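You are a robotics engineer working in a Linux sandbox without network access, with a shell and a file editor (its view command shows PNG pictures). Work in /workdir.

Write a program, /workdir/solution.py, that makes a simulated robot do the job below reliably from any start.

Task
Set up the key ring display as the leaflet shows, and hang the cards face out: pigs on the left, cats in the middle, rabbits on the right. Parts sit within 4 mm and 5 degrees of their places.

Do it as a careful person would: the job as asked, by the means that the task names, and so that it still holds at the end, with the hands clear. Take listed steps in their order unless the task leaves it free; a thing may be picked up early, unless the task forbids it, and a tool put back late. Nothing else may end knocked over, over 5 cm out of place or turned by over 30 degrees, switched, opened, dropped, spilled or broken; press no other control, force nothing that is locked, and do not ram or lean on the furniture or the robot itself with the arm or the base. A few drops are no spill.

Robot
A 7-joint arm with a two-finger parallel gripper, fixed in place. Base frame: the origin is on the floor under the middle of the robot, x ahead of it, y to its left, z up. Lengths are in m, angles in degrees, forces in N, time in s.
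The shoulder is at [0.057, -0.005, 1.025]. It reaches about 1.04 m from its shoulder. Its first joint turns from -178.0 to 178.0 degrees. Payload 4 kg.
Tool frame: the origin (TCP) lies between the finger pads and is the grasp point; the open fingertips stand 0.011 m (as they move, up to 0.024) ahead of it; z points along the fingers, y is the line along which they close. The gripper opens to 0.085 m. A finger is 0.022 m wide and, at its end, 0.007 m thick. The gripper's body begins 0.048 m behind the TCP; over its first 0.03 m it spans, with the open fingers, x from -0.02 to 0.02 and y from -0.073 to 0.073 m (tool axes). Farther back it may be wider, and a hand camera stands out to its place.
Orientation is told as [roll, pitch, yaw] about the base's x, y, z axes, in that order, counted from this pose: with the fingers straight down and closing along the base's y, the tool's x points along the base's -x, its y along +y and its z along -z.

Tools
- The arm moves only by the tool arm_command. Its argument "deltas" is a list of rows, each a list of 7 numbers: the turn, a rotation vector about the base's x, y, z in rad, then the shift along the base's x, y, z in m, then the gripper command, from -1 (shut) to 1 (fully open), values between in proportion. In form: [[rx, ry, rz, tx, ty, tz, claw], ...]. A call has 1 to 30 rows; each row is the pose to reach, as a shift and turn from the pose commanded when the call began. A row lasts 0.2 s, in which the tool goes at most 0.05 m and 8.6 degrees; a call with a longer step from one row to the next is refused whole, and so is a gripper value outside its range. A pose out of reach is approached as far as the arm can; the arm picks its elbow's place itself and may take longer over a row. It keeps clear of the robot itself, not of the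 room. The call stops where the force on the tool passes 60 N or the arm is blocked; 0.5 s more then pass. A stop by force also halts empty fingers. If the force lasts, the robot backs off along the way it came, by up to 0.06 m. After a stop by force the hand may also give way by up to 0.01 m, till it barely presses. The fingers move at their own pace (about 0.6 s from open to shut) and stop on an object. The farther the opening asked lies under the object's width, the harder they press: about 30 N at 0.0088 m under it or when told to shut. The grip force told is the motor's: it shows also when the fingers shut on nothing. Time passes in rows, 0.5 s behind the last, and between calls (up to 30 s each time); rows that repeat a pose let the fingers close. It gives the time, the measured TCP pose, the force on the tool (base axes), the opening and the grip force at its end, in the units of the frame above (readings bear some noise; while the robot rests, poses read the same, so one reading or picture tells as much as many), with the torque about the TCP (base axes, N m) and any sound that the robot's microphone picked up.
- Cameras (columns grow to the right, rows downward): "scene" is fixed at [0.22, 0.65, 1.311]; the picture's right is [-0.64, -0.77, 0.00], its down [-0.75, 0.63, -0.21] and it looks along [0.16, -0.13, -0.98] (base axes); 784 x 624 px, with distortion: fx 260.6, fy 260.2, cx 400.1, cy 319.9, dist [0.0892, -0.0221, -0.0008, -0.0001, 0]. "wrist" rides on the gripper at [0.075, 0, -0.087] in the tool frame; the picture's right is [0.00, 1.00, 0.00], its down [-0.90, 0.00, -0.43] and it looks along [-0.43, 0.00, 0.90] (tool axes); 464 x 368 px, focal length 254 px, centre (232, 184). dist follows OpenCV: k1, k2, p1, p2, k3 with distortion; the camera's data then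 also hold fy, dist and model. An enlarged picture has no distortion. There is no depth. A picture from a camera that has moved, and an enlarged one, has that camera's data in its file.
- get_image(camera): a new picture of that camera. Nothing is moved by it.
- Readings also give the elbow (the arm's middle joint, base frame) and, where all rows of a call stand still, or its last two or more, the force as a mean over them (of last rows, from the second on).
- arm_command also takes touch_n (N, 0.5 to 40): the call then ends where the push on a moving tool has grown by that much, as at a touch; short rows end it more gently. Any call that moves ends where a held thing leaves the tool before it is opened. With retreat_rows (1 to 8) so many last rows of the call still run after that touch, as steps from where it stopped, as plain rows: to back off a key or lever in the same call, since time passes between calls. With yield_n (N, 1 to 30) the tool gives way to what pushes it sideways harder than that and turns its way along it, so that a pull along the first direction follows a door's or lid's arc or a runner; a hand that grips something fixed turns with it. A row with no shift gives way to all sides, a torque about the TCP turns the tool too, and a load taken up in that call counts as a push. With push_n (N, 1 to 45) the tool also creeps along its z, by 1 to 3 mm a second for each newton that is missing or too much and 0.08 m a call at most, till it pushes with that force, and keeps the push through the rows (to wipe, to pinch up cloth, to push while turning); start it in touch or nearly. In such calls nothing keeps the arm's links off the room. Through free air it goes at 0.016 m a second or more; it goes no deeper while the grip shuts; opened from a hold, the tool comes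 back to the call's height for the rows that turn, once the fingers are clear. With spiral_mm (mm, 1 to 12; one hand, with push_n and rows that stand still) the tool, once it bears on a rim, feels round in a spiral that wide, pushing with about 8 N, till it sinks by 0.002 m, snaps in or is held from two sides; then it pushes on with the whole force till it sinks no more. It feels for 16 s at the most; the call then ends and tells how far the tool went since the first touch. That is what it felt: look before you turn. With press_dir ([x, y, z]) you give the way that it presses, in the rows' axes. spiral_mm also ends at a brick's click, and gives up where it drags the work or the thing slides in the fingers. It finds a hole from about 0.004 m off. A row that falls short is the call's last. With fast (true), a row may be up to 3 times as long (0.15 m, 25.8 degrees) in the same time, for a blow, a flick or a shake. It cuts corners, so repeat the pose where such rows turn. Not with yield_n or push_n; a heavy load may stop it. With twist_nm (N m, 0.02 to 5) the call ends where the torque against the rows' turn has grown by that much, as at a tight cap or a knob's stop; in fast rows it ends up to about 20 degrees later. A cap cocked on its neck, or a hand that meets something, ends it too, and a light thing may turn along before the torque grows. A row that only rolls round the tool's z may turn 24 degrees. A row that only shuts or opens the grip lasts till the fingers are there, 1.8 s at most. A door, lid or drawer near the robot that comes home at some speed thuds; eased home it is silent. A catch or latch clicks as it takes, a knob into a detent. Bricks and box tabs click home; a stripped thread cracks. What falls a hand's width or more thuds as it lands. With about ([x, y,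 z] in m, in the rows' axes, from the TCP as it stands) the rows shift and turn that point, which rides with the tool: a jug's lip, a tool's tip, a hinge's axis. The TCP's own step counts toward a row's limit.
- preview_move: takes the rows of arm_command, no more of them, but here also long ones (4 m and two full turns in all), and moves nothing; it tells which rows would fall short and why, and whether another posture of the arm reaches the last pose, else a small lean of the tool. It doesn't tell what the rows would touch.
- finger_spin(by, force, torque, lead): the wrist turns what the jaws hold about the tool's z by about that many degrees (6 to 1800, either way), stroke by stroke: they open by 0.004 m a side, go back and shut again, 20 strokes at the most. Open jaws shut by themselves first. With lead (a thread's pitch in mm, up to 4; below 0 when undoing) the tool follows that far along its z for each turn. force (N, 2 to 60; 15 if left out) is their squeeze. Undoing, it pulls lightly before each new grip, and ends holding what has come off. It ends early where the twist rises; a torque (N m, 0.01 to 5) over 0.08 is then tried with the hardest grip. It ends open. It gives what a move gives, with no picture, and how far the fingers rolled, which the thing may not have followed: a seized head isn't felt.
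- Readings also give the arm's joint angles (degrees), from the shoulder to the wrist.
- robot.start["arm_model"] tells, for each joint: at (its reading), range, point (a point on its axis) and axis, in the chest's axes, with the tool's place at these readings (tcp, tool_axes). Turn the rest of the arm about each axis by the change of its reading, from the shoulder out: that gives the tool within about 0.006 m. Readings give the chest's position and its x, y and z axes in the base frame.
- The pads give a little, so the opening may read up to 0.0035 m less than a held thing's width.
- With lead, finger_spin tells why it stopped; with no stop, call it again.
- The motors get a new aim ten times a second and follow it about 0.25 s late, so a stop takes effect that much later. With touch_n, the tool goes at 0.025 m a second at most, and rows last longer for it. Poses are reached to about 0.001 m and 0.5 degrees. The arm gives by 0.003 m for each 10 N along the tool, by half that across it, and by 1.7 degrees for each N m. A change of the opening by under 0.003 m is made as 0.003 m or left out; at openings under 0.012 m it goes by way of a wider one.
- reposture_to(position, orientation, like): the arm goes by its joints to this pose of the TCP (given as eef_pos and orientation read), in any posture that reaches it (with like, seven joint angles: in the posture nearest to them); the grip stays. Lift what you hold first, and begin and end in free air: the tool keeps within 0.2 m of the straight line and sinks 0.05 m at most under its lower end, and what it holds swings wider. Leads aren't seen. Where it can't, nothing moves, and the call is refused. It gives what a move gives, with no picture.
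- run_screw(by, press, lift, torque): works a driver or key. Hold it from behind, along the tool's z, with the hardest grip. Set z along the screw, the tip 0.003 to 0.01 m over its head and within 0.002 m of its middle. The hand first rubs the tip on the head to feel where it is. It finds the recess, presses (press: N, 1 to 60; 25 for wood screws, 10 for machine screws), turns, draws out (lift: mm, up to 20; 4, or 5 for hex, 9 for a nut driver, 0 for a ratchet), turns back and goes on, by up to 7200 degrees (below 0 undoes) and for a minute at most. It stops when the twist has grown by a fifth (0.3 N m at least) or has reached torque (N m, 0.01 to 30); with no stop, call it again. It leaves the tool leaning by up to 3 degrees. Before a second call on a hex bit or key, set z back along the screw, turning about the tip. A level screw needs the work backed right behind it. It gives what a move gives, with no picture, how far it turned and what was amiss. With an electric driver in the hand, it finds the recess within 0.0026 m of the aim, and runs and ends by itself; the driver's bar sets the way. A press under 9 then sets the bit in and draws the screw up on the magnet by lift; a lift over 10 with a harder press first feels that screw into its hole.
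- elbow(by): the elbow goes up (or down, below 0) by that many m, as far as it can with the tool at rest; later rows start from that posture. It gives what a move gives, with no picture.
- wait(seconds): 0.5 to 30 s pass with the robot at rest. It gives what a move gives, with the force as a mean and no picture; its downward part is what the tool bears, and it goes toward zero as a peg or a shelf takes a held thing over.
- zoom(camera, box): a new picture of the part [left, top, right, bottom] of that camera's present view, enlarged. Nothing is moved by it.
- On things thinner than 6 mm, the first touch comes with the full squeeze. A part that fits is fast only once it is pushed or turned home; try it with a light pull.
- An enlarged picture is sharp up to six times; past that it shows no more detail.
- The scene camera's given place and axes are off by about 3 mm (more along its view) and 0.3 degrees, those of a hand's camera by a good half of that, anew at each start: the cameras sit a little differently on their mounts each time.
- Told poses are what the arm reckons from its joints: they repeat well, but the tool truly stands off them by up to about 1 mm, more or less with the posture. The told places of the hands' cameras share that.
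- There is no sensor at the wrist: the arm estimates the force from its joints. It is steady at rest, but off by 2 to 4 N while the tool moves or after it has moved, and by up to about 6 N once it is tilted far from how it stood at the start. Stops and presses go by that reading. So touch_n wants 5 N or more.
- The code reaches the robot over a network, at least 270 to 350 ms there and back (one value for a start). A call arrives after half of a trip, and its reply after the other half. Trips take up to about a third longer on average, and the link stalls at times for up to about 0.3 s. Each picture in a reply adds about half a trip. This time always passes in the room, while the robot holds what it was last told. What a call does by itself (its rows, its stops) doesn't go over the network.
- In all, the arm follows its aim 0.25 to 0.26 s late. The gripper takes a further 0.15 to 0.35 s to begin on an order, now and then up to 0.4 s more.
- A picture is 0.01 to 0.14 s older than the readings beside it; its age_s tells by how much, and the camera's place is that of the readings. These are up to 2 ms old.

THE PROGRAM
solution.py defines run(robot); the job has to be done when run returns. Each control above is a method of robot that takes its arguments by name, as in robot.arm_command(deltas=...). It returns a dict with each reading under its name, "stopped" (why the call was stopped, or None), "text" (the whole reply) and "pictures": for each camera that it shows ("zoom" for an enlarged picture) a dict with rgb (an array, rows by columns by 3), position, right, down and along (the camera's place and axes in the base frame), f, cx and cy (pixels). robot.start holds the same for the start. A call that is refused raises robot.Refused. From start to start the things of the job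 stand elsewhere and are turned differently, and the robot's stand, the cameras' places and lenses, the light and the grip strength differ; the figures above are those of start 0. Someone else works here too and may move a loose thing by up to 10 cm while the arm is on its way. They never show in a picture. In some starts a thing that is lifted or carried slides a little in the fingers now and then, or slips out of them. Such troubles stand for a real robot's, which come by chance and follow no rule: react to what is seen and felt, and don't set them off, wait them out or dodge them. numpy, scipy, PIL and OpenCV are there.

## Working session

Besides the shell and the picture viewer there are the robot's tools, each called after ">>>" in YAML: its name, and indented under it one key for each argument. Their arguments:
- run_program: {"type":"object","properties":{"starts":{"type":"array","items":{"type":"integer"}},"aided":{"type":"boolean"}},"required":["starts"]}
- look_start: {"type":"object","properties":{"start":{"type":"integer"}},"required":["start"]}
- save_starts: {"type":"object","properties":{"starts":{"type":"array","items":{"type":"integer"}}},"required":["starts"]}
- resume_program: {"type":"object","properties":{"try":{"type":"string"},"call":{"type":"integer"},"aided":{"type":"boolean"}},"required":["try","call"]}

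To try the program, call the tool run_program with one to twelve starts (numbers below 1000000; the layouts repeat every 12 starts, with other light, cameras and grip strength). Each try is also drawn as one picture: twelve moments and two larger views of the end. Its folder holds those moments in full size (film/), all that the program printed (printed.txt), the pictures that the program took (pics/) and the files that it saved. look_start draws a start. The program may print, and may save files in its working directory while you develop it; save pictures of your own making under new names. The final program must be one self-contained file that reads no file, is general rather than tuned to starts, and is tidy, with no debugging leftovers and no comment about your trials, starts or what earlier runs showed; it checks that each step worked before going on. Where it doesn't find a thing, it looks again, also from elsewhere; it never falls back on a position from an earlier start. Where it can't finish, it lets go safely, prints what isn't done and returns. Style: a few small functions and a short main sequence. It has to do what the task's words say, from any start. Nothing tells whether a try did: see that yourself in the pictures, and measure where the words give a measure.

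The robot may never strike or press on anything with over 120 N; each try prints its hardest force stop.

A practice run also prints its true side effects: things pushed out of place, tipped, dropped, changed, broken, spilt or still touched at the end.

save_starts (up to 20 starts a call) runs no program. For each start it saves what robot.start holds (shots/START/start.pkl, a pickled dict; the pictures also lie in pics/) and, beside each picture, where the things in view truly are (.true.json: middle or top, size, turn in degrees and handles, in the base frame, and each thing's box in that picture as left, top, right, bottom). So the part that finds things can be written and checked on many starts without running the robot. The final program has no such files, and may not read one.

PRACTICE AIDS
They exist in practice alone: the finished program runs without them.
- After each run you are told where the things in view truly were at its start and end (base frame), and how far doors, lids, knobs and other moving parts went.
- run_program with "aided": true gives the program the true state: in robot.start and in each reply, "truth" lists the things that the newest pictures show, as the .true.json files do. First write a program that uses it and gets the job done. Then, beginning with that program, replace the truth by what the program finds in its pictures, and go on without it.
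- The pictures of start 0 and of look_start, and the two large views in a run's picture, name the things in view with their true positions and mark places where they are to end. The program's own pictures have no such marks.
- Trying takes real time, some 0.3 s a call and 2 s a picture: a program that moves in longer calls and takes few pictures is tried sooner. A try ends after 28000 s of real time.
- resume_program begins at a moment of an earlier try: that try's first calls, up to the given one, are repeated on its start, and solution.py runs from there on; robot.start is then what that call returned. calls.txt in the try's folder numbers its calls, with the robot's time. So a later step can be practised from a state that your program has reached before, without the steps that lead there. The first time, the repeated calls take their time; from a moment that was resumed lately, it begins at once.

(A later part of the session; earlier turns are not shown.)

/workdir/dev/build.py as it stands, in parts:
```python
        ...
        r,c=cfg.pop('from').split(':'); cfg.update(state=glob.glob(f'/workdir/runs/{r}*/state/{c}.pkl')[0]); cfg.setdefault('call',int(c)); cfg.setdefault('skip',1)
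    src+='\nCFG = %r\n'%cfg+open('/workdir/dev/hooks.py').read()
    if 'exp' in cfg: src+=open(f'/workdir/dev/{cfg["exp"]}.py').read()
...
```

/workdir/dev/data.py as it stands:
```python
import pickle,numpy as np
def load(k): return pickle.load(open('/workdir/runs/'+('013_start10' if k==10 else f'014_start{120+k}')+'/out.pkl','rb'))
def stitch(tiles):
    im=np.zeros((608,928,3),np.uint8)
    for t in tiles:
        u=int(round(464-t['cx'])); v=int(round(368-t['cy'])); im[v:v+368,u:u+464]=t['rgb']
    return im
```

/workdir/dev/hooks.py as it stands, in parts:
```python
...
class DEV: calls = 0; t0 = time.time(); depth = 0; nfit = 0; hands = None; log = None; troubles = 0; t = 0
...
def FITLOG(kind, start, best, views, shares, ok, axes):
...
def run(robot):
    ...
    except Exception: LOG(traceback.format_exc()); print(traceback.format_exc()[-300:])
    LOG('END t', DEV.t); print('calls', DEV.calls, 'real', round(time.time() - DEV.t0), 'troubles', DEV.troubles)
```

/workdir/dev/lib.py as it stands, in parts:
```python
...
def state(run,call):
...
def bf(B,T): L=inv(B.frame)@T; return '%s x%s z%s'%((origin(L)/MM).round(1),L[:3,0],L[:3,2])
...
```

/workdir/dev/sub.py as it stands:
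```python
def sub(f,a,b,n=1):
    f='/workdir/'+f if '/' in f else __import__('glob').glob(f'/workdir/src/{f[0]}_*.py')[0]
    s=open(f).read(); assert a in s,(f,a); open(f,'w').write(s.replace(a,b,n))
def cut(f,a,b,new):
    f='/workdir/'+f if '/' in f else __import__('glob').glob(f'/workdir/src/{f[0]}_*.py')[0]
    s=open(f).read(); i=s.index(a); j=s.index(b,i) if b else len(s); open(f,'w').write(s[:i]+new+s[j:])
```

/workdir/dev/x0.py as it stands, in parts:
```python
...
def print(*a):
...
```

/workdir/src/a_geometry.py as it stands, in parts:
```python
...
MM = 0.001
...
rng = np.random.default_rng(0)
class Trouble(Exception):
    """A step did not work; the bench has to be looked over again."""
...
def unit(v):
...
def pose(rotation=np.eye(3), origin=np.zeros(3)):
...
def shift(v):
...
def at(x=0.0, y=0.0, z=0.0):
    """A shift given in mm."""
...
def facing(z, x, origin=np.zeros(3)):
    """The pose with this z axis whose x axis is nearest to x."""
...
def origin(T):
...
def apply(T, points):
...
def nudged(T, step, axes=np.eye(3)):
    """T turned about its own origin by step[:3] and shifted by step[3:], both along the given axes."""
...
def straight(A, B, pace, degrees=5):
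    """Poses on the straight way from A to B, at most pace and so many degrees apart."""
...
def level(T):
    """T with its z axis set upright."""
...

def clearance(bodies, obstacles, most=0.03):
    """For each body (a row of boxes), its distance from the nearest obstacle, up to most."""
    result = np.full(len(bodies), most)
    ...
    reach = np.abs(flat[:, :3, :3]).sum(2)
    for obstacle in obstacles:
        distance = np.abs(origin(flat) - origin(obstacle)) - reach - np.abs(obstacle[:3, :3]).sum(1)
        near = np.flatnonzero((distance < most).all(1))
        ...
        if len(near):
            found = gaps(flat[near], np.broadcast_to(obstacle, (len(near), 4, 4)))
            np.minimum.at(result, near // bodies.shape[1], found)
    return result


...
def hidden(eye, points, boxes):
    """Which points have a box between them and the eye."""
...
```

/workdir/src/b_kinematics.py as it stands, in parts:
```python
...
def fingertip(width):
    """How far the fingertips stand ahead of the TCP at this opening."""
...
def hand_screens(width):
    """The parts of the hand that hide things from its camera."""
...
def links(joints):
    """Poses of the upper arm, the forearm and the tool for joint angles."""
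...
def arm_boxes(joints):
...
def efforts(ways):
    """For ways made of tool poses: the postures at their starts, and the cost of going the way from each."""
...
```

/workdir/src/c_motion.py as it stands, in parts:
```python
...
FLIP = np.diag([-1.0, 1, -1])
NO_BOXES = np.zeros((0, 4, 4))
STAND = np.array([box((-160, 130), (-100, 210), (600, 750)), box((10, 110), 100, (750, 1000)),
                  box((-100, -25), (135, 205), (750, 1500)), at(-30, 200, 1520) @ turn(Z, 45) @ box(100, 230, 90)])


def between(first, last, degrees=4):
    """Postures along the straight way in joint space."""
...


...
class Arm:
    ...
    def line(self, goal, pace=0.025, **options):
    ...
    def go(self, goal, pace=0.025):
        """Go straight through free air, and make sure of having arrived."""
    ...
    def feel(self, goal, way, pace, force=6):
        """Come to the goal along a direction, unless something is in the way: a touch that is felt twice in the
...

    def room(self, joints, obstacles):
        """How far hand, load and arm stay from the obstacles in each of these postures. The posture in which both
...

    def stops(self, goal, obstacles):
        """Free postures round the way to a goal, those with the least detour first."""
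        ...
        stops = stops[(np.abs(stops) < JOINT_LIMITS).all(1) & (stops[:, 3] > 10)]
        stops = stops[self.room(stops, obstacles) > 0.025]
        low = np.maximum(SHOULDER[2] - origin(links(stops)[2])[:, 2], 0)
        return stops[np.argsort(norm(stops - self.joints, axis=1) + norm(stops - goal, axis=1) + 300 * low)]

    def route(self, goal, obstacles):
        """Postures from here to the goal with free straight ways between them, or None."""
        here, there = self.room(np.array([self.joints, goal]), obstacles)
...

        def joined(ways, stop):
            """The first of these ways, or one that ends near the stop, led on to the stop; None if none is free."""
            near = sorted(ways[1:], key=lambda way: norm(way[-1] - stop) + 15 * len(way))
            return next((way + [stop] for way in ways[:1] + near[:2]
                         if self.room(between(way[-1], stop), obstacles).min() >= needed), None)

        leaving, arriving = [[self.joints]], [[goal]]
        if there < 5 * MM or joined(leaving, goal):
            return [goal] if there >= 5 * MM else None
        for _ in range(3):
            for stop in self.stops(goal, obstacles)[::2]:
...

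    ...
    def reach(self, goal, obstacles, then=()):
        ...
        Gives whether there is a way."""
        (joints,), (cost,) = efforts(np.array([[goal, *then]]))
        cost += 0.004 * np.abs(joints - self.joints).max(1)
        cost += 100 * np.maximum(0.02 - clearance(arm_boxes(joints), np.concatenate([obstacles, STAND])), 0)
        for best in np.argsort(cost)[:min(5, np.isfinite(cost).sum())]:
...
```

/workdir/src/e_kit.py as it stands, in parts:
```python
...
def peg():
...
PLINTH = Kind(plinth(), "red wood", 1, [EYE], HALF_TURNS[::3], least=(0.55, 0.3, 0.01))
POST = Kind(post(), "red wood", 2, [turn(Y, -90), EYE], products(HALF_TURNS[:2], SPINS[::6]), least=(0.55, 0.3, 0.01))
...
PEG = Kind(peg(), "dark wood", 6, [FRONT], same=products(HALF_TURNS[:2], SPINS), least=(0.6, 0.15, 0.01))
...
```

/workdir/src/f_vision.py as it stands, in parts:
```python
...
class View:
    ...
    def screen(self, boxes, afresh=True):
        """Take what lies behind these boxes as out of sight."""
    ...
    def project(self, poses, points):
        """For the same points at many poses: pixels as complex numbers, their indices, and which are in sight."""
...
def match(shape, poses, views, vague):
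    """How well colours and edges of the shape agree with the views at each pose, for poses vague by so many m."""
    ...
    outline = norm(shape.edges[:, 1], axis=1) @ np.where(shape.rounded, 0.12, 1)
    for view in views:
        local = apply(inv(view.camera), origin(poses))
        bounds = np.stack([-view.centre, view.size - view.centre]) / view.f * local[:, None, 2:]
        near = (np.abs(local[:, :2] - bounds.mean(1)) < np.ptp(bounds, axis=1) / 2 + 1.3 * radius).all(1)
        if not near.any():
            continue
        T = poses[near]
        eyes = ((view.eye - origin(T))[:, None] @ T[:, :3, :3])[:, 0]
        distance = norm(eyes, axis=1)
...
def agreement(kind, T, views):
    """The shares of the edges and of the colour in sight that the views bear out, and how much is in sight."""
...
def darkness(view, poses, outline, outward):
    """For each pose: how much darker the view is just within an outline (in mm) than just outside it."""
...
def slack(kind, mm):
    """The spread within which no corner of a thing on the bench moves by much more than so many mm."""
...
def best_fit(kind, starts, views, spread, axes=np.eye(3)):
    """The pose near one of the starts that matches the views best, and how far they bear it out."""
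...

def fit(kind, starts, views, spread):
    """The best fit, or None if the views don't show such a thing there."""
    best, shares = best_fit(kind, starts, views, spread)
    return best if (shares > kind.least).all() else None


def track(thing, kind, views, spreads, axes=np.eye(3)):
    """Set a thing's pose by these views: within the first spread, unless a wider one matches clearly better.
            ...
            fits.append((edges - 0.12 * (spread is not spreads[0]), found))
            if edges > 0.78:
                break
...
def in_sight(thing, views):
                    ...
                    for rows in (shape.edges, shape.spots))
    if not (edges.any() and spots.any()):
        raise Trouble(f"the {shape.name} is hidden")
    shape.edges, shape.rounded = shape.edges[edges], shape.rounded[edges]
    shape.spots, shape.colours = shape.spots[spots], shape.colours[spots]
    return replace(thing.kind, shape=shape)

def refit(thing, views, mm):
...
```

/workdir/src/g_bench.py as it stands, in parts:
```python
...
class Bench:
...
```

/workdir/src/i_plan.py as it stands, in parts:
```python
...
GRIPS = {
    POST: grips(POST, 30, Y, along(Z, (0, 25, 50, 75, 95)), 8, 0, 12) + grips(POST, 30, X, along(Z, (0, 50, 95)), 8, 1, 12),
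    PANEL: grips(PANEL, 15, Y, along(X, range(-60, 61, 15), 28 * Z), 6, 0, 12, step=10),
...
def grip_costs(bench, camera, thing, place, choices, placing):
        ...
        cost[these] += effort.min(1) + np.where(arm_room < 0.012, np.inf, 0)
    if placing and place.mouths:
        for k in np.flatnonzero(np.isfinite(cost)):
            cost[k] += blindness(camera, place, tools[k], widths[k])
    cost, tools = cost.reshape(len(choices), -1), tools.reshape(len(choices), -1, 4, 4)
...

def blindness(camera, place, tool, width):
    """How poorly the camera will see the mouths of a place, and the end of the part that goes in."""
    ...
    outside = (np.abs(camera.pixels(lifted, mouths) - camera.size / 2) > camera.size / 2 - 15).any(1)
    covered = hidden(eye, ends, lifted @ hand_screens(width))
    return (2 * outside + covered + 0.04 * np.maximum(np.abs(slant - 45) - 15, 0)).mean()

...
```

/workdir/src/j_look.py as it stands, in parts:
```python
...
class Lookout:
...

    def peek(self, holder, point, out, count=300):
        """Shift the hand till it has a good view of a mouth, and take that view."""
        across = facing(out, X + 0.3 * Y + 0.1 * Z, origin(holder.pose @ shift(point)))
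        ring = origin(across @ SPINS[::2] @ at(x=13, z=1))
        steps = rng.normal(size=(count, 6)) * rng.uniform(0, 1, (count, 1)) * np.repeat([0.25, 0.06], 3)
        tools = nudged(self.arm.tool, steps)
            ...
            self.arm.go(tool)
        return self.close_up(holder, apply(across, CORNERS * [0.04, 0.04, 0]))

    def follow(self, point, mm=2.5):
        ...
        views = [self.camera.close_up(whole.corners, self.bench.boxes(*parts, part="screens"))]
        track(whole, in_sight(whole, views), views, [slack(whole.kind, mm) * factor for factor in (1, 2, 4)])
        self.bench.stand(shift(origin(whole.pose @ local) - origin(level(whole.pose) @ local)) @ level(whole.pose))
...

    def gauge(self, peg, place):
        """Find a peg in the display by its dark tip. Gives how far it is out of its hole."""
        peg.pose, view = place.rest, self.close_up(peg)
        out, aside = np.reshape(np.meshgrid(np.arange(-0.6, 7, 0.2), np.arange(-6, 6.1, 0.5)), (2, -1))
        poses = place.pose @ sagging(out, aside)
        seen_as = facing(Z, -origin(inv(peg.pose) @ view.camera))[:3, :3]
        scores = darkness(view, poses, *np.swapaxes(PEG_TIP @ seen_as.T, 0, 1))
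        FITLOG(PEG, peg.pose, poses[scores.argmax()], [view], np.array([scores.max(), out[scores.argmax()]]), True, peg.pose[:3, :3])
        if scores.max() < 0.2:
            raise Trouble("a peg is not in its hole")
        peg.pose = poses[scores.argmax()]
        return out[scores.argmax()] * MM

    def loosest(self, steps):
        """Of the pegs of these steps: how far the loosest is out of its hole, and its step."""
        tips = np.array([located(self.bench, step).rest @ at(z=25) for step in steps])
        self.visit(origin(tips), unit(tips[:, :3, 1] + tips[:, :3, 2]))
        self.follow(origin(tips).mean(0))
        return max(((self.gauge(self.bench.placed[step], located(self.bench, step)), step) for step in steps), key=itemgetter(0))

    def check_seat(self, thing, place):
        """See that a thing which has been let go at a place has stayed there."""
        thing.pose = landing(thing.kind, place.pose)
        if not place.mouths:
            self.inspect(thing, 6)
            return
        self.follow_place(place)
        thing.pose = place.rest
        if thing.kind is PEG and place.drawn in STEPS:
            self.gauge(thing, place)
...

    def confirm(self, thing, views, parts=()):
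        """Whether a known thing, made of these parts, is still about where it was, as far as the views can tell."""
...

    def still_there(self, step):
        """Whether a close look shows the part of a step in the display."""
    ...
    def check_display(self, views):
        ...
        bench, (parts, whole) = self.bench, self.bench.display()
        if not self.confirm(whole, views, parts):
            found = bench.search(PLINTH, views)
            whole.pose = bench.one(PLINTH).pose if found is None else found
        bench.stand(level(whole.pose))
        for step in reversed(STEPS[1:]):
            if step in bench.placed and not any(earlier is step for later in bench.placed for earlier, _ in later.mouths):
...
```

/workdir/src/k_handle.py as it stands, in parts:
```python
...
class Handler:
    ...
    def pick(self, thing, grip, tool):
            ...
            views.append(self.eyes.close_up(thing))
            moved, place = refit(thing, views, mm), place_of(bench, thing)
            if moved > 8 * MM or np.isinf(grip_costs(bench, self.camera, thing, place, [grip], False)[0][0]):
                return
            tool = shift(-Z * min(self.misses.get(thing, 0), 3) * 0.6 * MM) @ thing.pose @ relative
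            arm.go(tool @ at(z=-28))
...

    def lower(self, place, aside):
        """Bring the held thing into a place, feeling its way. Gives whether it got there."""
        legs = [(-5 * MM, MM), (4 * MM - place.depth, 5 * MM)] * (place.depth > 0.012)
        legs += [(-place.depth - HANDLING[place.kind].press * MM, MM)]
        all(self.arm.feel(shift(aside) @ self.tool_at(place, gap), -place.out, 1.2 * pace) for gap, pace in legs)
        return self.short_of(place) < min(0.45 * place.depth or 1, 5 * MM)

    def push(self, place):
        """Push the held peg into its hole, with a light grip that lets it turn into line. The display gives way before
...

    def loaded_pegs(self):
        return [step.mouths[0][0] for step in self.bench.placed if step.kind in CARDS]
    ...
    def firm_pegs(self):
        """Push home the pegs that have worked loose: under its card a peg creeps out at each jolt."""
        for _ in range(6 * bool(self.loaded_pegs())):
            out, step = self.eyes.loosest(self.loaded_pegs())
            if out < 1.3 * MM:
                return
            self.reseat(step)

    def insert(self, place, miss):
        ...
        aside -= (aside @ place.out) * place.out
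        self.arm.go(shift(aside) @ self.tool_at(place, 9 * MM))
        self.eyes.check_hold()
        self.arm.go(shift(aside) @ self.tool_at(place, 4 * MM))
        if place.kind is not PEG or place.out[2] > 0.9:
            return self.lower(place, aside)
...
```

View /workdir/tmp/a.png

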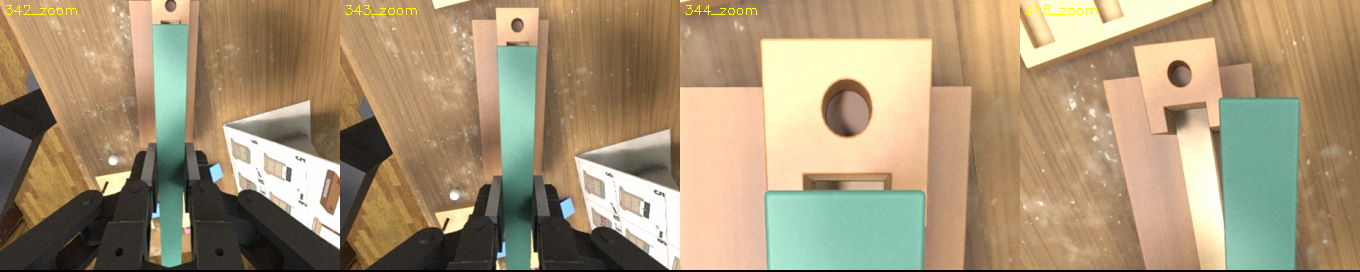

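```bash
cd /workdir
cat src/b_kinematics.py | sed -n 1,86p | grep -v "^$" | sed -n 1,80p; cat > tmp/t.py <<'E'
exec(open('/workdir/dev/lib.py').read())
h=state('052_start5',59); b=h.bench
for t in b.all(POST):
    c,tools=grip_costs(b,h.camera,t,place_of(b,t),GRIPS[POST],False)
    print(bf(b,t.pose),np.isfinite(c).sum())
    for k in np.argsort(c)[:5]: print('  ',c[k].round(1),(origin(GRIPS[POST][k].pose@shift(Z*fingertip(0.03)))/MM).round(),GRIPS[POST][k].pose[:3,2].round(1),GRIPS[POST][k].pose[:3,0].round(1))
    R=rests(b,t); print([bf(b,r.pose) for r in R])
    f,on=stages(b,h.camera,t,[located(b,STEPS[1])],R); print(f,(c+on).min())
E
python tmp/t.py
```

```text
# ---------------------------------------------------------------- the arm's shape
SHOULDER = np.array([0.06, 0.0, 1.025])
UPPER_ARM, FOREARM, HAND = 0.4208, 0.3143, 0.3095
JOINT_LIMITS = np.array([172, 122, 100, 142, 170, 114, 168.0])
OPEN = 0.085
def fingertip(width):
    """How far the fingertips stand ahead of the TCP at this opening."""
    return np.interp(width, [0, 0.02, 0.035, 0.046, 0.06, 0.072, OPEN], [24.1, 23.8, 22.6, 21.2, 18.5, 15.3, 11]) * MM
def hand_boxes(width):
    """The two pads, the backs of the fingers, then the rest of the hand up to the wrist, in the tool frame."""
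    w, tip = width / 2 / MM, fingertip(width) / MM
    return np.array([box(22, (s * w, s * (w + 7.5)), (tip - 38, tip)) for s in (-1, 1)]
                    + [box(14, (s * w, s * (w + 13.5)), (tip - 38, tip - 7)) for s in (-1, 1)]
                    + [box(28, 2 * w + 34, (tip - 46, tip - 38)), box(39, 2 * w + 70, (tip - 60, tip - 45)),
                       box(39, 124 + 0.6 * w, (-100, tip - 60)), box(76, 84, (-200, -100)),
                       box((-53, -30), 30, (-122, -84)), box((40, 97), 28, (-125, -83)),
                       box((33, 79), 92, (-170, -134)), box(88, 88, (-355, -200))])
def hand_screens(width):
    """The parts of the hand that hide things from its camera."""
    w, tip = width / 2 / MM, fingertip(width) / MM
    knuckles = [box(39, (s * (0.8 * w + 2), s * (w + 35)), (-60, tip - 38)) for s in (-1, 1)]
    return np.concatenate([hand_boxes(width)[:4], knuckles, [box(39, 124, (-100, -53))]])
def links(joints):
    """Poses of the upper arm, the forearm and the tool for joint angles."""
    q = np.moveaxis(np.asarray(joints, float), -1, 0)
    upper = shift(SHOULDER) @ turn(Z, q[0]) @ turn(Y, q[1]) @ at(y=-11.8)
    fore = upper @ shift(Z * UPPER_ARM) @ turn(Z, -q[2]) @ turn(Y, q[3]) @ at(y=12.8)
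    tool = fore @ shift(Z * FOREARM) @ turn(Z, -q[4]) @ turn(Y, q[5]) @ turn(Z, 180 - q[6]) @ shift(Z * HAND)
    return upper, fore, tool
def arm_boxes(joints):
    upper, fore, _ = links(joints)
    return np.stack([upper @ box(90, 110, (100, 460)), fore @ box(84, 96, (-40, 340))], -3)
def postures(tools, swivels=np.arange(-75.0, 76, 15)):
    """For each tool pose: joint angles for several places of the elbow, and how strained each is (inf: no reach)."""
    to_wrist = (origin(tools) - HAND * tools[:, :3, 2] - SHOULDER)[:, None]
    far = norm(to_wrist, axis=-1, keepdims=True)
    line = to_wrist / far
    foot = (UPPER_ARM ** 2 - FOREARM ** 2 + far ** 2) / (2 * far)
    up, swivel = unit(Z - line * line[..., 2:]), np.radians(swivels)[:, None]
    radius = np.sqrt(np.maximum(UPPER_ARM ** 2 - foot ** 2, 0))
    elbow = unit(foot * line + radius * (np.cos(swivel) * up + np.sin(swivel) * np.cross(line, up)))
    side = np.where((elbow[..., :2] * line[..., :2]).sum(-1) < 0, -1, 1)
    q1, q2 = heading(elbow * side[..., None]), side * np.degrees(np.arccos(elbow[..., 2]))
    upper = (turn(Z, q1) @ turn(Y, q2))[..., :3, :3]
    fore = (unit(to_wrist - UPPER_ARM * elbow)[..., None, :] @ upper)[..., 0, :]
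    q3, q4 = -heading(fore), np.degrees(np.arccos(np.clip(fore[..., 2], -1, 1)))
    wrist = np.swapaxes(upper @ (turn(Z, -q3) @ turn(Y, q4))[..., :3, :3], -1, -2) @ tools[:, None, :3, :3]
    q5, q6 = -heading(wrist[..., 2]), np.degrees(np.arccos(np.clip(wrist[..., 2, 2], -1, 1)))
    q = np.stack([q1, q2, q3, q4, q5, q6, heading(wrist[..., 2, :])], -1)
    q = (np.concatenate([q, q * [1, 1, 1, 1, 1, -1, 1] + [0, 0, 0, 0, 180, 0, 180]], 1) + 180) % 360 - 180
    spare = JOINT_LIMITS - np.abs(q)
    strain = np.abs(q) @ [0, 0, 0.006, 0, 0.003, 0, 0.001] + 0.04 * np.maximum(15 - spare, 0).sum(-1)
    strain += np.maximum(far[..., 0] - 0.70, 0) / 0.02
    return q, np.where((spare > 0).all(-1) & (far[..., 0] < 0.731), strain, np.inf)
def efforts(ways):
    """For ways made of tool poses: the postures at their starts, and the cost of going the way from each."""
    joints, strain = postures(ways.reshape(-1, 4, 4))
    joints, strain = joints.reshape(*ways.shape[:2], -1, 7), strain.reshape(*ways.shape[:2], -1)
    jumps = np.abs(np.diff(joints, axis=1)).max((1, 3), initial=0)
    return joints[:, 0], strain.max(1) + 0.02 * np.maximum(jumps - 45, 0)
def reaching(tool, joints):
    """The joint angles near the given ones that reach this pose exactly."""
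    for _ in range(3):
        tools = links(joints + np.eye(8, 7, -1))[2]
        slopes = step_between(tools[0], tools[1:]).T
        joints = joints + np.linalg.lstsq(slopes, step_between(tools[0], tool), rcond=0.01)[0]
    return joints
[-289.6  -86.1   14.2] x[ 0.01 -0.01  1.  ] z[-1.   -0.01  0.01] 0
   inf [7. 0. 4.] [0.9 0.  0.5] [ 0.5  0.  -0.9]
   inf [7. 0. 4.] [0.9 0.  0.5] [-0.5  0.   0.9]
   inf [8. 0. 2.] [1.  0.  0.3] [ 0.3  0.  -1. ]
   inf [8. 0. 2.] [1.  0.  0.3] [-0.3  0.   1. ]
   inf [8. 0. 0.] [1. 0. 0.] [ 0.  0. -1.]
['[ -0.  -52.   14.9] x[0. 0. 1.] z[-1. -0.  0.]', '[ -0.  -52.   14.9] x[-0.  0.  1.] z[ 1. -0.  0.]', '[-100. -104.  111.] x[1. 0. 0.] z[0. 0. 1.]', '[-100. -104.  111.] x[-0.  1.  0.] z[0. 0. 1.]', '[-100. -104.  111.] x[-1.  0.  0.] z[0. 0. 1.]', '[-100. -104.  111.] x[ 0. -1.  0.] z[0. 0. 1.]']
[0.   2.1  2.19 2.39 3.17 4.18 4.96] inf
[-289.9 -126.5   14.2] x[ 0. -0.  1.] z[-1.   -0.01  0.  ] 0
   inf [7. 0. 4.] [0.9 0.  0.5] [ 0.5  0.  -0.9]
   inf [7. 0. 4.] [0.9 0.  0.5] [-0.5  0.   0.9]
   inf [8. 0. 2.] [1.  0.  0.3] [ 0.3  0.  -1. ]
   inf [8. 0. 2.] [1.  0.  0.3] [-0.3  0.   1. ]
   inf [8. 0. 0.] [1. 0. 0.] [ 0.  0. -1.]
['[ -0.  -52.   14.9] x[0. 0. 1.] z[-1. -0.  0.]', '[ -0.  -52.   14.9] x[-0.  0.  1.] z[ 1. -0.  0.]', '[-100. -104.  111.] x[1. 0. 0.] z[0. 0. 1.]', '[-100. -104.  111.] x[-0.  1.  0.] z[0. 0. 1.]', '[-100. -104.  111.] x[-1.  0.  0.] z[0. 0. 1.]', '[-100. -104.  111.] x[ 0. -1.  0.] z[0. 0. 1.]']
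[0.   2.1  2.19 2.39 3.17 4.18 4.96] inf
```

```bash
cd /workdir && cat > tmp/e.py <<'E'
exec(open('/workdir/dev/sub.py').read())
# 1 route
sub('a','''def clearance(bodies, obstacles, most=0.03):
    """For each body (a row of boxes), its distance from the nearest obstacle, up to most."""''','''def clearance(bodies, obstacles, most=0.03, grace=0.0):
    """For each body (a row of boxes), its distance from the nearest obstacle, up to most. Each obstacle counts as
    farther off by its grace."""''')
sub('a','    for obstacle in obstacles:\n        distance','    for obstacle, extra in zip(obstacles, np.broadcast_to(grace, len(obstacles))):\n        distance')
sub('a','(len(near), 4, 4)))\n','(len(near), 4, 4))) + extra\n')
sub('c','degrees=4','degrees=3')
cut('c','    def room(','    def stops(','''    def bodies(self, joints):
        return np.concatenate([links(joints)[2][:, None] @ self.boxes(), arm_boxes(joints)], 1)

''')
sub('c','''        stops = stops[self.room(stops, obstacles) > 0.025]
''','''        stops = stops[clearance(self.bodies(stops), obstacles) > BERTH]
''')
cut('c','''        """Postures from here to the goal with free''','''        def joined(''','''        """Postures from here to the goal with free straight ways between them, or None. The ways keep a berth from
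        each obstacle as wide as their ends do, and shun the posture with both shoulder and wrist stretched straight."""
        ends = np.array([self.joints, goal])
        bodies, bent = self.bodies(ends), min(np.hypot(ends[:, 1], ends[:, 5]).min(), 25) - 3
        grace = [BERTH - clearance(bodies, [obstacle], BERTH).min() for obstacle in obstacles]

        def free(joints):
            return (np.hypot(joints[:, 1], joints[:, 5]).min() > bent
                    and clearance(self.bodies(joints), obstacles, BERTH, grace).min() > BERTH - 3 * MM)

''')
sub('c','''            return next((way + [stop] for way in ways[:1] + near[:2]
                         if self.room(between(way[-1], stop), obstacles).min() >= needed), None)''','''            return next((way + [stop] for way in ways[:1] + near[:2] if free(between(way[-1], stop))), None)''')
sub('c','''        if there < 5 * MM or joined(leaving, goal):
            return [goal] if there >= 5 * MM else None
''','''        if clearance(bodies[1:], obstacles)[0] < 5 * MM:
            return None
        if joined(leaving, goal):
            return [goal]
''')
sub('c','''        (joints,), (cost,) = efforts(np.array([[goal, *then]]))
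''','''        ((joints,), (cost,)), obstacles = efforts(np.array([[goal, *then]])), np.concatenate([obstacles, STAND])
''')
sub('c','clearance(arm_boxes(joints), np.concatenate([obstacles, STAND]))','clearance(arm_boxes(joints), obstacles)')
sub('c','NO_BOXES = np.zeros((0, 4, 4))\n','NO_BOXES = np.zeros((0, 4, 4))\nBERTH = 25 * MM\n')
# 2 peek
cut('j','        steps = rng.normal(size=(count, 6)) * rng.uniform(0, 1, (count, 1)) * np.repeat','        return self.close_up(holder, apply(across','''        steps = np.clip(rng.normal(size=(count, 6)), -1.3, 1.3) * rng.uniform(0.3, 1, (count, 1)) * np.repeat([0.22, 0.05], 3)
        ways = nudged(self.arm.tool, steps[:, None] * np.linspace([0], [1], 11))
        room = clearance((ways[:, 1:, None] @ self.arm.boxes()).reshape(count, -1, 4, 4), self.obstacles(), 9 * MM)
        rays = unit(origin(ways[:, [0, -1]] @ self.camera.lens) - origin(across))
        parallax = norm(rays[:, 0] - rays[:, 1], axis=1) * (room > 8 * MM)
        tools = ways[parallax > min(0.2, 0.4 * parallax.max()), -1]
        for tool in self.best_views(tools, ring, np.tile(out, (len(ring), 1)), 8 * MM)[:1] if len(tools) else []:
            self.arm.go(tool)
''')
sub('j','"""Shift the hand till it has a good view of a mouth, and take that view."""','"""Shift the hand till it has a good view of a mouth from another side, and take that view."""')
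sub('j','def peek(self, holder, point, out, count=300)','def peek(self, holder, point, out, count=200)')
# 3 blindness
sub('i','blindness(camera, place, tools[k], widths[k])','blindness(camera, place, tools[k], widths[k], screens)')
sub('i','''    if placing and place.mouths:
''','''    if placing and place.mouths:
        screens = bench.boxes(thing, part="screens")
''')
sub('i','def blindness(camera, place, tool, width):','def blindness(camera, place, tool, width, screens):')
sub('i','''    covered = hidden(eye, ends, lifted @ hand_screens(width))
''','''    covered = hidden(eye, ends, lifted @ hand_screens(width)) | hidden(eye, mouths + 2 * MM * place.out, screens)
''')
sub('i','along(Z, (0, 25, 50, 75, 95)), 8, 0, 12) + grips(POST, 30, X, along(Z, (0, 50, 95)), 8, 1, 12),','along(Z, (-90, -45, 0, 25, 50, 75, 95)), 8, 0, 12)\n           + grips(POST, 30, X, along(Z, (-90, 0, 50, 95)), 8, 1, 12)),')
sub('i','    POST: grips(POST','    POST: (grips(POST')
# 4 in_sight
sub('f','''    if not (edges.any() and spots.any()):
        raise Trouble(f"the {shape.name} is hidden")
    shape.edges, shape.rounded = shape.edges[edges], shape.rounded[edges]
    shape.spots, shape.colours = shape.spots[spots], shape.colours[spots]
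''','''    if not edges.any():
        raise Trouble(f"the {shape.name} is hidden")
    shape.edges, shape.rounded = shape.edges[edges], shape.rounded[edges]
    if spots.any():
        shape.spots, shape.colours = shape.spots[spots], shape.colours[spots]
''')
# 5 pick
sub('k','''            moved, place = refit(thing, views, mm), place_of(bench, thing)
''','''            moved, place = refit(thing, views, mm), place_of(bench, thing)
            if agreement(thing.kind, thing.pose, views[-1:])[0] < 0.45:
                raise Trouble(f"the {thing.kind.shape.name} has been moved")
''')
# 6 rests
cut('k','    def lower(','    def push(','''    def lower(self, place, aside):
        """Bring the held thing into a place, feeling its way. Gives whether it got there."""
        legs = [(-5 * MM, MM)] * (place.depth > 0.012) + [(4 * MM - place.depth, 4 * MM)]
        legs += [(-place.depth - HANDLING[place.kind].press * MM, MM)]
        all(self.arm.feel(shift(aside) @ self.tool_at(place, gap), -place.out, 1.2 * pace) for gap, pace in legs)
        return self.short_of(place) < (min(0.45 * place.depth, 5 * MM) if place.mouths else 0.015)

''')
sub('k','''        legs = [(-5 * MM, MM)] * (place.depth > 0.012) + [(4 * MM - place.depth, 4 * MM)]
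''','''        legs = [(-5 * MM, MM)] * (place.depth > 0.012) + [(4 * MM - place.depth, 4 * MM)] * (not 0 < place.depth <= 0.012)
''')
sub('k','''        self.arm.go(shift(aside) @ self.tool_at(place, 9 * MM))
        self.eyes.check_hold()
        self.arm.go(shift(aside) @ self.tool_at(place, 4 * MM))
''','''        if place.mouths:
            self.arm.go(shift(aside) @ self.tool_at(place, 9 * MM))
            self.eyes.check_hold()
            self.arm.go(shift(aside) @ self.tool_at(place, 4 * MM))
''')
# 7 wiggle
cut('k','    def push(','    def loaded_pegs','''    def gives_way(self, place, stood):
        self.eyes.follow_place(place)
        FITLOG(None, 'push left %.1f yield %.1f' % (self.short_of(place) / MM, (stood - origin(place.pose)) @ place.out / MM), *[0] * 5)
        return (stood - origin(place.pose)) @ place.out > 1.1 * MM

    def wiggle(self, place):
        """Circle with the held peg against the rim of its hole, widest the way that the camera judges worst."""
        closing, share = self.arm.tool[:3, 1], np.linspace([0], [1], 31)[1:]
        circles = 2.2 * np.sin(6 * np.pi * share) * unit(np.cross(closing, place.out)) + 0.9 * np.cos(6 * np.pi * share) * closing
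        self.arm.follow(shift(np.sin(np.pi * share) * circles * MM) @ self.arm.tool, touch_n=12)

    def push(self, place):
        """Push the held peg into its hole, with a light grip that lets it turn into line. The display gives way before
        the arm feels it, so the camera watches each step. Gives whether the peg got there."""
        self.eyes.follow_place(place)
        stood = origin(place.pose)
        for stop in np.array([8, 3, 0.4] + [-0.7, -1.8] * (not self.loaded_pegs())) * MM:
            if self.short_of(place) < stop + 0.5 * MM:
                continue
            self.arm.line(shift(-max(self.short_of(place) - stop, MM) * place.out) @ self.arm.tool, 1.2 * MM, touch_n=12)
            if self.gives_way(place, stood):
                if self.short_of(place) < 2.5 * MM:
                    break
                self.wiggle(place)
                if self.gives_way(place, stood):
                    break
        return self.short_of(place) < 3 * MM

''')
# 8 gauge
cut('j','    def gauge(','    def check_seat','''    def gauge(self, peg, place):
        """Find a peg in the display by its dark tip. Gives how far it is out of its hole, or None if the tip is hidden."""
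        peg.pose = place.rest
        view = self.close_up(peg)
        tip, outward = np.swapaxes(PEG_TIP @ facing(Z, -origin(inv(peg.pose) @ view.camera))[:3, :3].T, 0, 1)
        if not view.project(place.pose @ sagging(np.array([0, 3.0])), (tip + 1.5 * outward) * MM)[2].all():
            return None
        out, aside = np.reshape(np.meshgrid(np.arange(-0.6, 7, 0.2), np.arange(-6, 6.1, 0.5)), (2, -1))
        poses = place.pose @ sagging(out, aside)
        scores = darkness(view, poses, tip, outward)
        FITLOG(PEG, peg.pose, poses[scores.argmax()], [view], np.array([scores.max(), out[scores.argmax()]]), True, peg.pose[:3, :3])
        if scores.max() < 0.15:
            raise Trouble("a peg is not in its hole")
        peg.pose = poses[scores.argmax()]
        return out[scores.argmax()] * MM

    def looseness(self, steps):
        """How far the pegs of these steps are out of their holes, as far as three places show them."""
        outs = dict.fromkeys(steps)
        for _ in range(3):
            unseen = [step for step in steps if outs[step] is None]
            if unseen:
                tips = np.array([located(self.bench, step).rest @ at(z=25) for step in unseen])
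                self.visit(origin(tips), unit(tips[:, :3, 1] + tips[:, :3, 2]))
                self.follow(origin(tips).mean(0))
                outs.update({step: self.gauge(self.bench.placed[step], located(self.bench, step)) for step in unseen})
        return {step: out or 0 for step, out in outs.items()}

''')
sub('k','''            out, step = self.eyes.loosest(self.loaded_pegs())
            if out < 1.3 * MM:
                return
            self.reseat(step)
''','''            outs = self.eyes.looseness(self.loaded_pegs())
            if max(outs.values()) < 1.5 * MM:
                return
            for step in sorted(outs, key=outs.get, reverse=True):
                if outs[step] > 1.1 * MM:
                    self.reseat(step)
''')
sub('k','range(6 * bool(self.loaded_pegs()))','range(3 * bool(self.loaded_pegs()))')
# 9 slid
sub('f','''def fit(kind, starts, views, spread):
    """The best fit, or None if the views don't show such a thing there."""
    best, shares = best_fit(kind, starts, views, spread)
''','''def slid(kind, T, views):
    """T, or a pose along the length of a long thing that matches clearly better: its long edges fit there as well."""
    sizes = norm(kind.shape.boxes[0, :3, :3], axis=0)
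    if sizes.max() < 0.1:
        return T
    slides = np.arange(-50, 51) * 2 * MM
    poses = T @ shift(slides[:, None] * np.eye(3)[sizes.argmax()])
    scores = match(kind.shape, poses, views, MM)
    return T if scores.max() < 1.03 * scores[np.abs(slides) < 5 * MM].max() else poses[scores.argmax()]


def fit(kind, starts, views, spread):
    """The best fit, or None if the views don't show such a thing there."""
    best, shares = best_fit(kind, starts, views, spread)
    if (better := slid(kind, best, views) if kind.lies else best) is not best:
        best, shares = best_fit(kind, better, views, spread)
''')
cut('j','    def confirm(','    def still_there','''    def confirm(self, thing, views):
        """Whether a known thing is still where it was, as far as the views can tell."""
        for view in views:
            view.screen(self.bench.boxes(thing, self.arm.held, part="screens"))
        trial = replace(thing)
        try:
            return (agreement(thing.kind, thing.pose, views)[2] < 0.02
                    or refit(trial, views, 2) < 5 * MM and slid(thing.kind, trial.pose, views) is trial.pose)
        except Trouble:
            return False

''')
sub('j','''        if not self.confirm(whole, views, parts):
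            found = bench.search(PLINTH, views)
            whole.pose = bench.one(PLINTH).pose if found is None else found
        bench.stand(level(whole.pose))
''','''        for view in views:
            view.screen(bench.boxes(*parts, self.arm.held, part="screens"))
        starts = [whole.pose] * 2
        if agreement(whole.kind, whole.pose, views)[0] < 0.5:
            starts += [T for T in [bench.search(PLINTH, views) for _ in range(3)] if T is not None]
        found = fit(whole.kind, starts, views, slack(whole.kind, 4))
        bench.stand(level(whole.pose if found is None else found))
''')
# 10 track threshold
sub('f','def track(thing, kind, views, spreads, axes=np.eye(3)):','def track(thing, kind, views, spreads, axes=np.eye(3), enough=0.78):')
sub('f','            if edges > 0.78:','            if edges > enough:')
sub('j','[slack(whole.kind, mm) * factor for factor in (1, 2, 4)])','[slack(whole.kind, mm) * factor for factor in (1, 2, 4)], enough=0.6)')
sub('dev/hooks.py',"print('calls', DEV.calls, 'real', round(time.time() - DEV.t0),","print('calls', DEV.calls, 'real', round(time.time() - DEV.t0), 'cpu', round(time.process_time()),")
E
python tmp/e.py; export OMP_NUM_THREADS=1 OPENBLAS_NUM_THREADS=1; grep -n "\.room(" src/*.py tmp/*.py dev/*.py | head; cat tmp/s.py; cat tmp/p.py
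```

```text
tmp/e.py:14:sub('c','''        stops = stops[self.room(stops, obstacles) > 0.025]
tmp/e.py:29:                         if self.room(between(way[-1], stop), obstacles).min() >= needed), None)''','''            return next((way + [stop] for way in ways[:1] + near[:2] if free(between(way[-1], stop))), None)''')
tmp/t2.py:9:    q=reaching(back[-1],joints[k]); print(q,arm.room(np.array([arm.joints,q]),B.obstacles()),arm.route(q,B.obstacles()))
exec(open('dev/lib.py').read())
I=[]
for k in map(int,sys.argv[1:]):
    o=load(k); V=survey_views(o); t0=time.time()
    pegs=np.mean([t['centre'] for t in o['truth'] if 'wooden peg' in t['name']],0)
    F=shift(pegs-Z*0.031)@turn(Z,o['yaw'])@at(27.5)@inv(PACKING[PEG_BLOCK])
    B=Bench(F); LOGS.clear()
    for kind,T in PACKING.items():
        B.find(kind,(F@T)[None],V,leeway(0.1,1,4,2))
    for kind in [HEADER,PANEL,POST,PEG,*CARDS,FINIAL]:
        B.find(kind,B.homes(kind),V,leeway(2 if kind in CARDS else 1,1,2,1))
    LOG('   time',round(time.time()-t0,1))
    for kind in [LEAFLET,PLINTH,HEADER,*CARDS,FINIAL,PANEL,POST,PEG]:
        t=time.time()
        for i in range(kind.count+1):
            if len(B.all(kind))<kind.count:
                P=B.search(kind,V)
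                if P is not None: B.add(Thing(kind,P),V)
        LOG('   time',round(time.time()-t,1))
    print('==',k,round(time.time()-t0,1),[(kd.shape.name,len(B.all(kd))) for kd in [LEAFLET,PLINTH,*CARDS,HEADER,PANEL,POST,FINIAL,PEG] if len(B.all(kd))<kd.count])
    print(' | '.join(' '.join(map(str,l)) for l in LOGS if len(sys.argv)<3 or (l[0][0]!=' ' and ((not l[2] and l[1][0]>0.4) or l[2] and l[1][0]<0.55 or (l[1][1]<0.6 and 'card' in l[0])))))
    pickle.dump(([(t.kind.shape.name,t.pose) for t in B.things],F),open(f'tmp/bench{k}.pkl','wb'))
    I+=[draw(V[i],[(t.kind.shape,t.pose) for t in B.things],1,B.boxes(part='screens'))[:500,a:b] for i,a,b in ((2,250,800),(0,0,600))]
    cv2.imwrite(f'tmp/sv{k}.png',np.hstack(I[-2:]))
cv2.imwrite('tmp/a.png',np.vstack([np.hstack(I[i:i+2]) for i in range(0,len(I),2)]))
import time; t=time.time()
exec(open('dev/lib.py').read())
if len(sys.argv)<3: print('load',time.time()-t,{k.shape.name:len(g) for k,g in GRIPS.items()})
cam=HandCamera.__new__(HandCamera); cam.lens=LENS; cam.mount=EYE; cam.f=254; cam.centre=np.array([232,184]); cam.size=np.array([464,368])
import os; b=float(os.environ.get('B',545))
def show(g): return '%.0f@%s z%s x%s'%(g.width/MM,(origin(g.pose@shift(Z*fingertip(g.width)))/MM).round().astype(int),g.pose[:3,2].round(1),g.pose[:3,0].round(1))
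for k in map(int,sys.argv[1:]):
    B=benchof(k); P=B.one(PLINTH); sh=apply(inv(B.frame),SHOULDER[None])[0]/MM; P.pose=B.frame@at(0,sh[1]+b,15); B.placed[STEPS[0]]=P
    for th in B.things:
        if th is not P and th.kind in GRIPS and clearance(th.boxes[None],P.boxes)[0]<0.012: th.pose=rests(B,th,P.pose@box(330,400,100)[None])[0].pose
    print(sh[:2].round(),end=' '); out=[]; t0=time.time()
    for st in STEPS[1:]:
        t=time.time(); goal=located(B,st); G=GRIPS[st.kind]; best=None
        for between in (0,1):
            for th in [q for q in B.all(st.kind) if q not in B.placed.values()][:2]:
                R=rests(B,th) if between else []
                fur,on=stages(B,cam,th,[goal],R); c,_=grip_costs(B,cam,th,place_of(B,th),G,False); j=(c+on).argmin()
                if best is None or (c+on)[j]<best[0]: best=((c+on)[j],th,j,c[j],between,np.isfinite(c).sum(),np.isfinite(on).sum())
            if best[0]<5: break
        tot,th,j,c,between,n1,n2=best
        if len(sys.argv)<3: print(st.kind.shape.name,round(tot,1),round(c,1),'via'*between,n1,n2,show(G[j]),round(time.time()-t,1))
        else: out.append('%s%.1f%s'%(st.kind.shape.name[:2],tot,'v'*between+('(%d,%d)'%(n1,n2) if tot>99 else '')))
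        th.pose=goal.pose; B.placed[st]=th
    print(k,*out,round(time.time()-t0))
```

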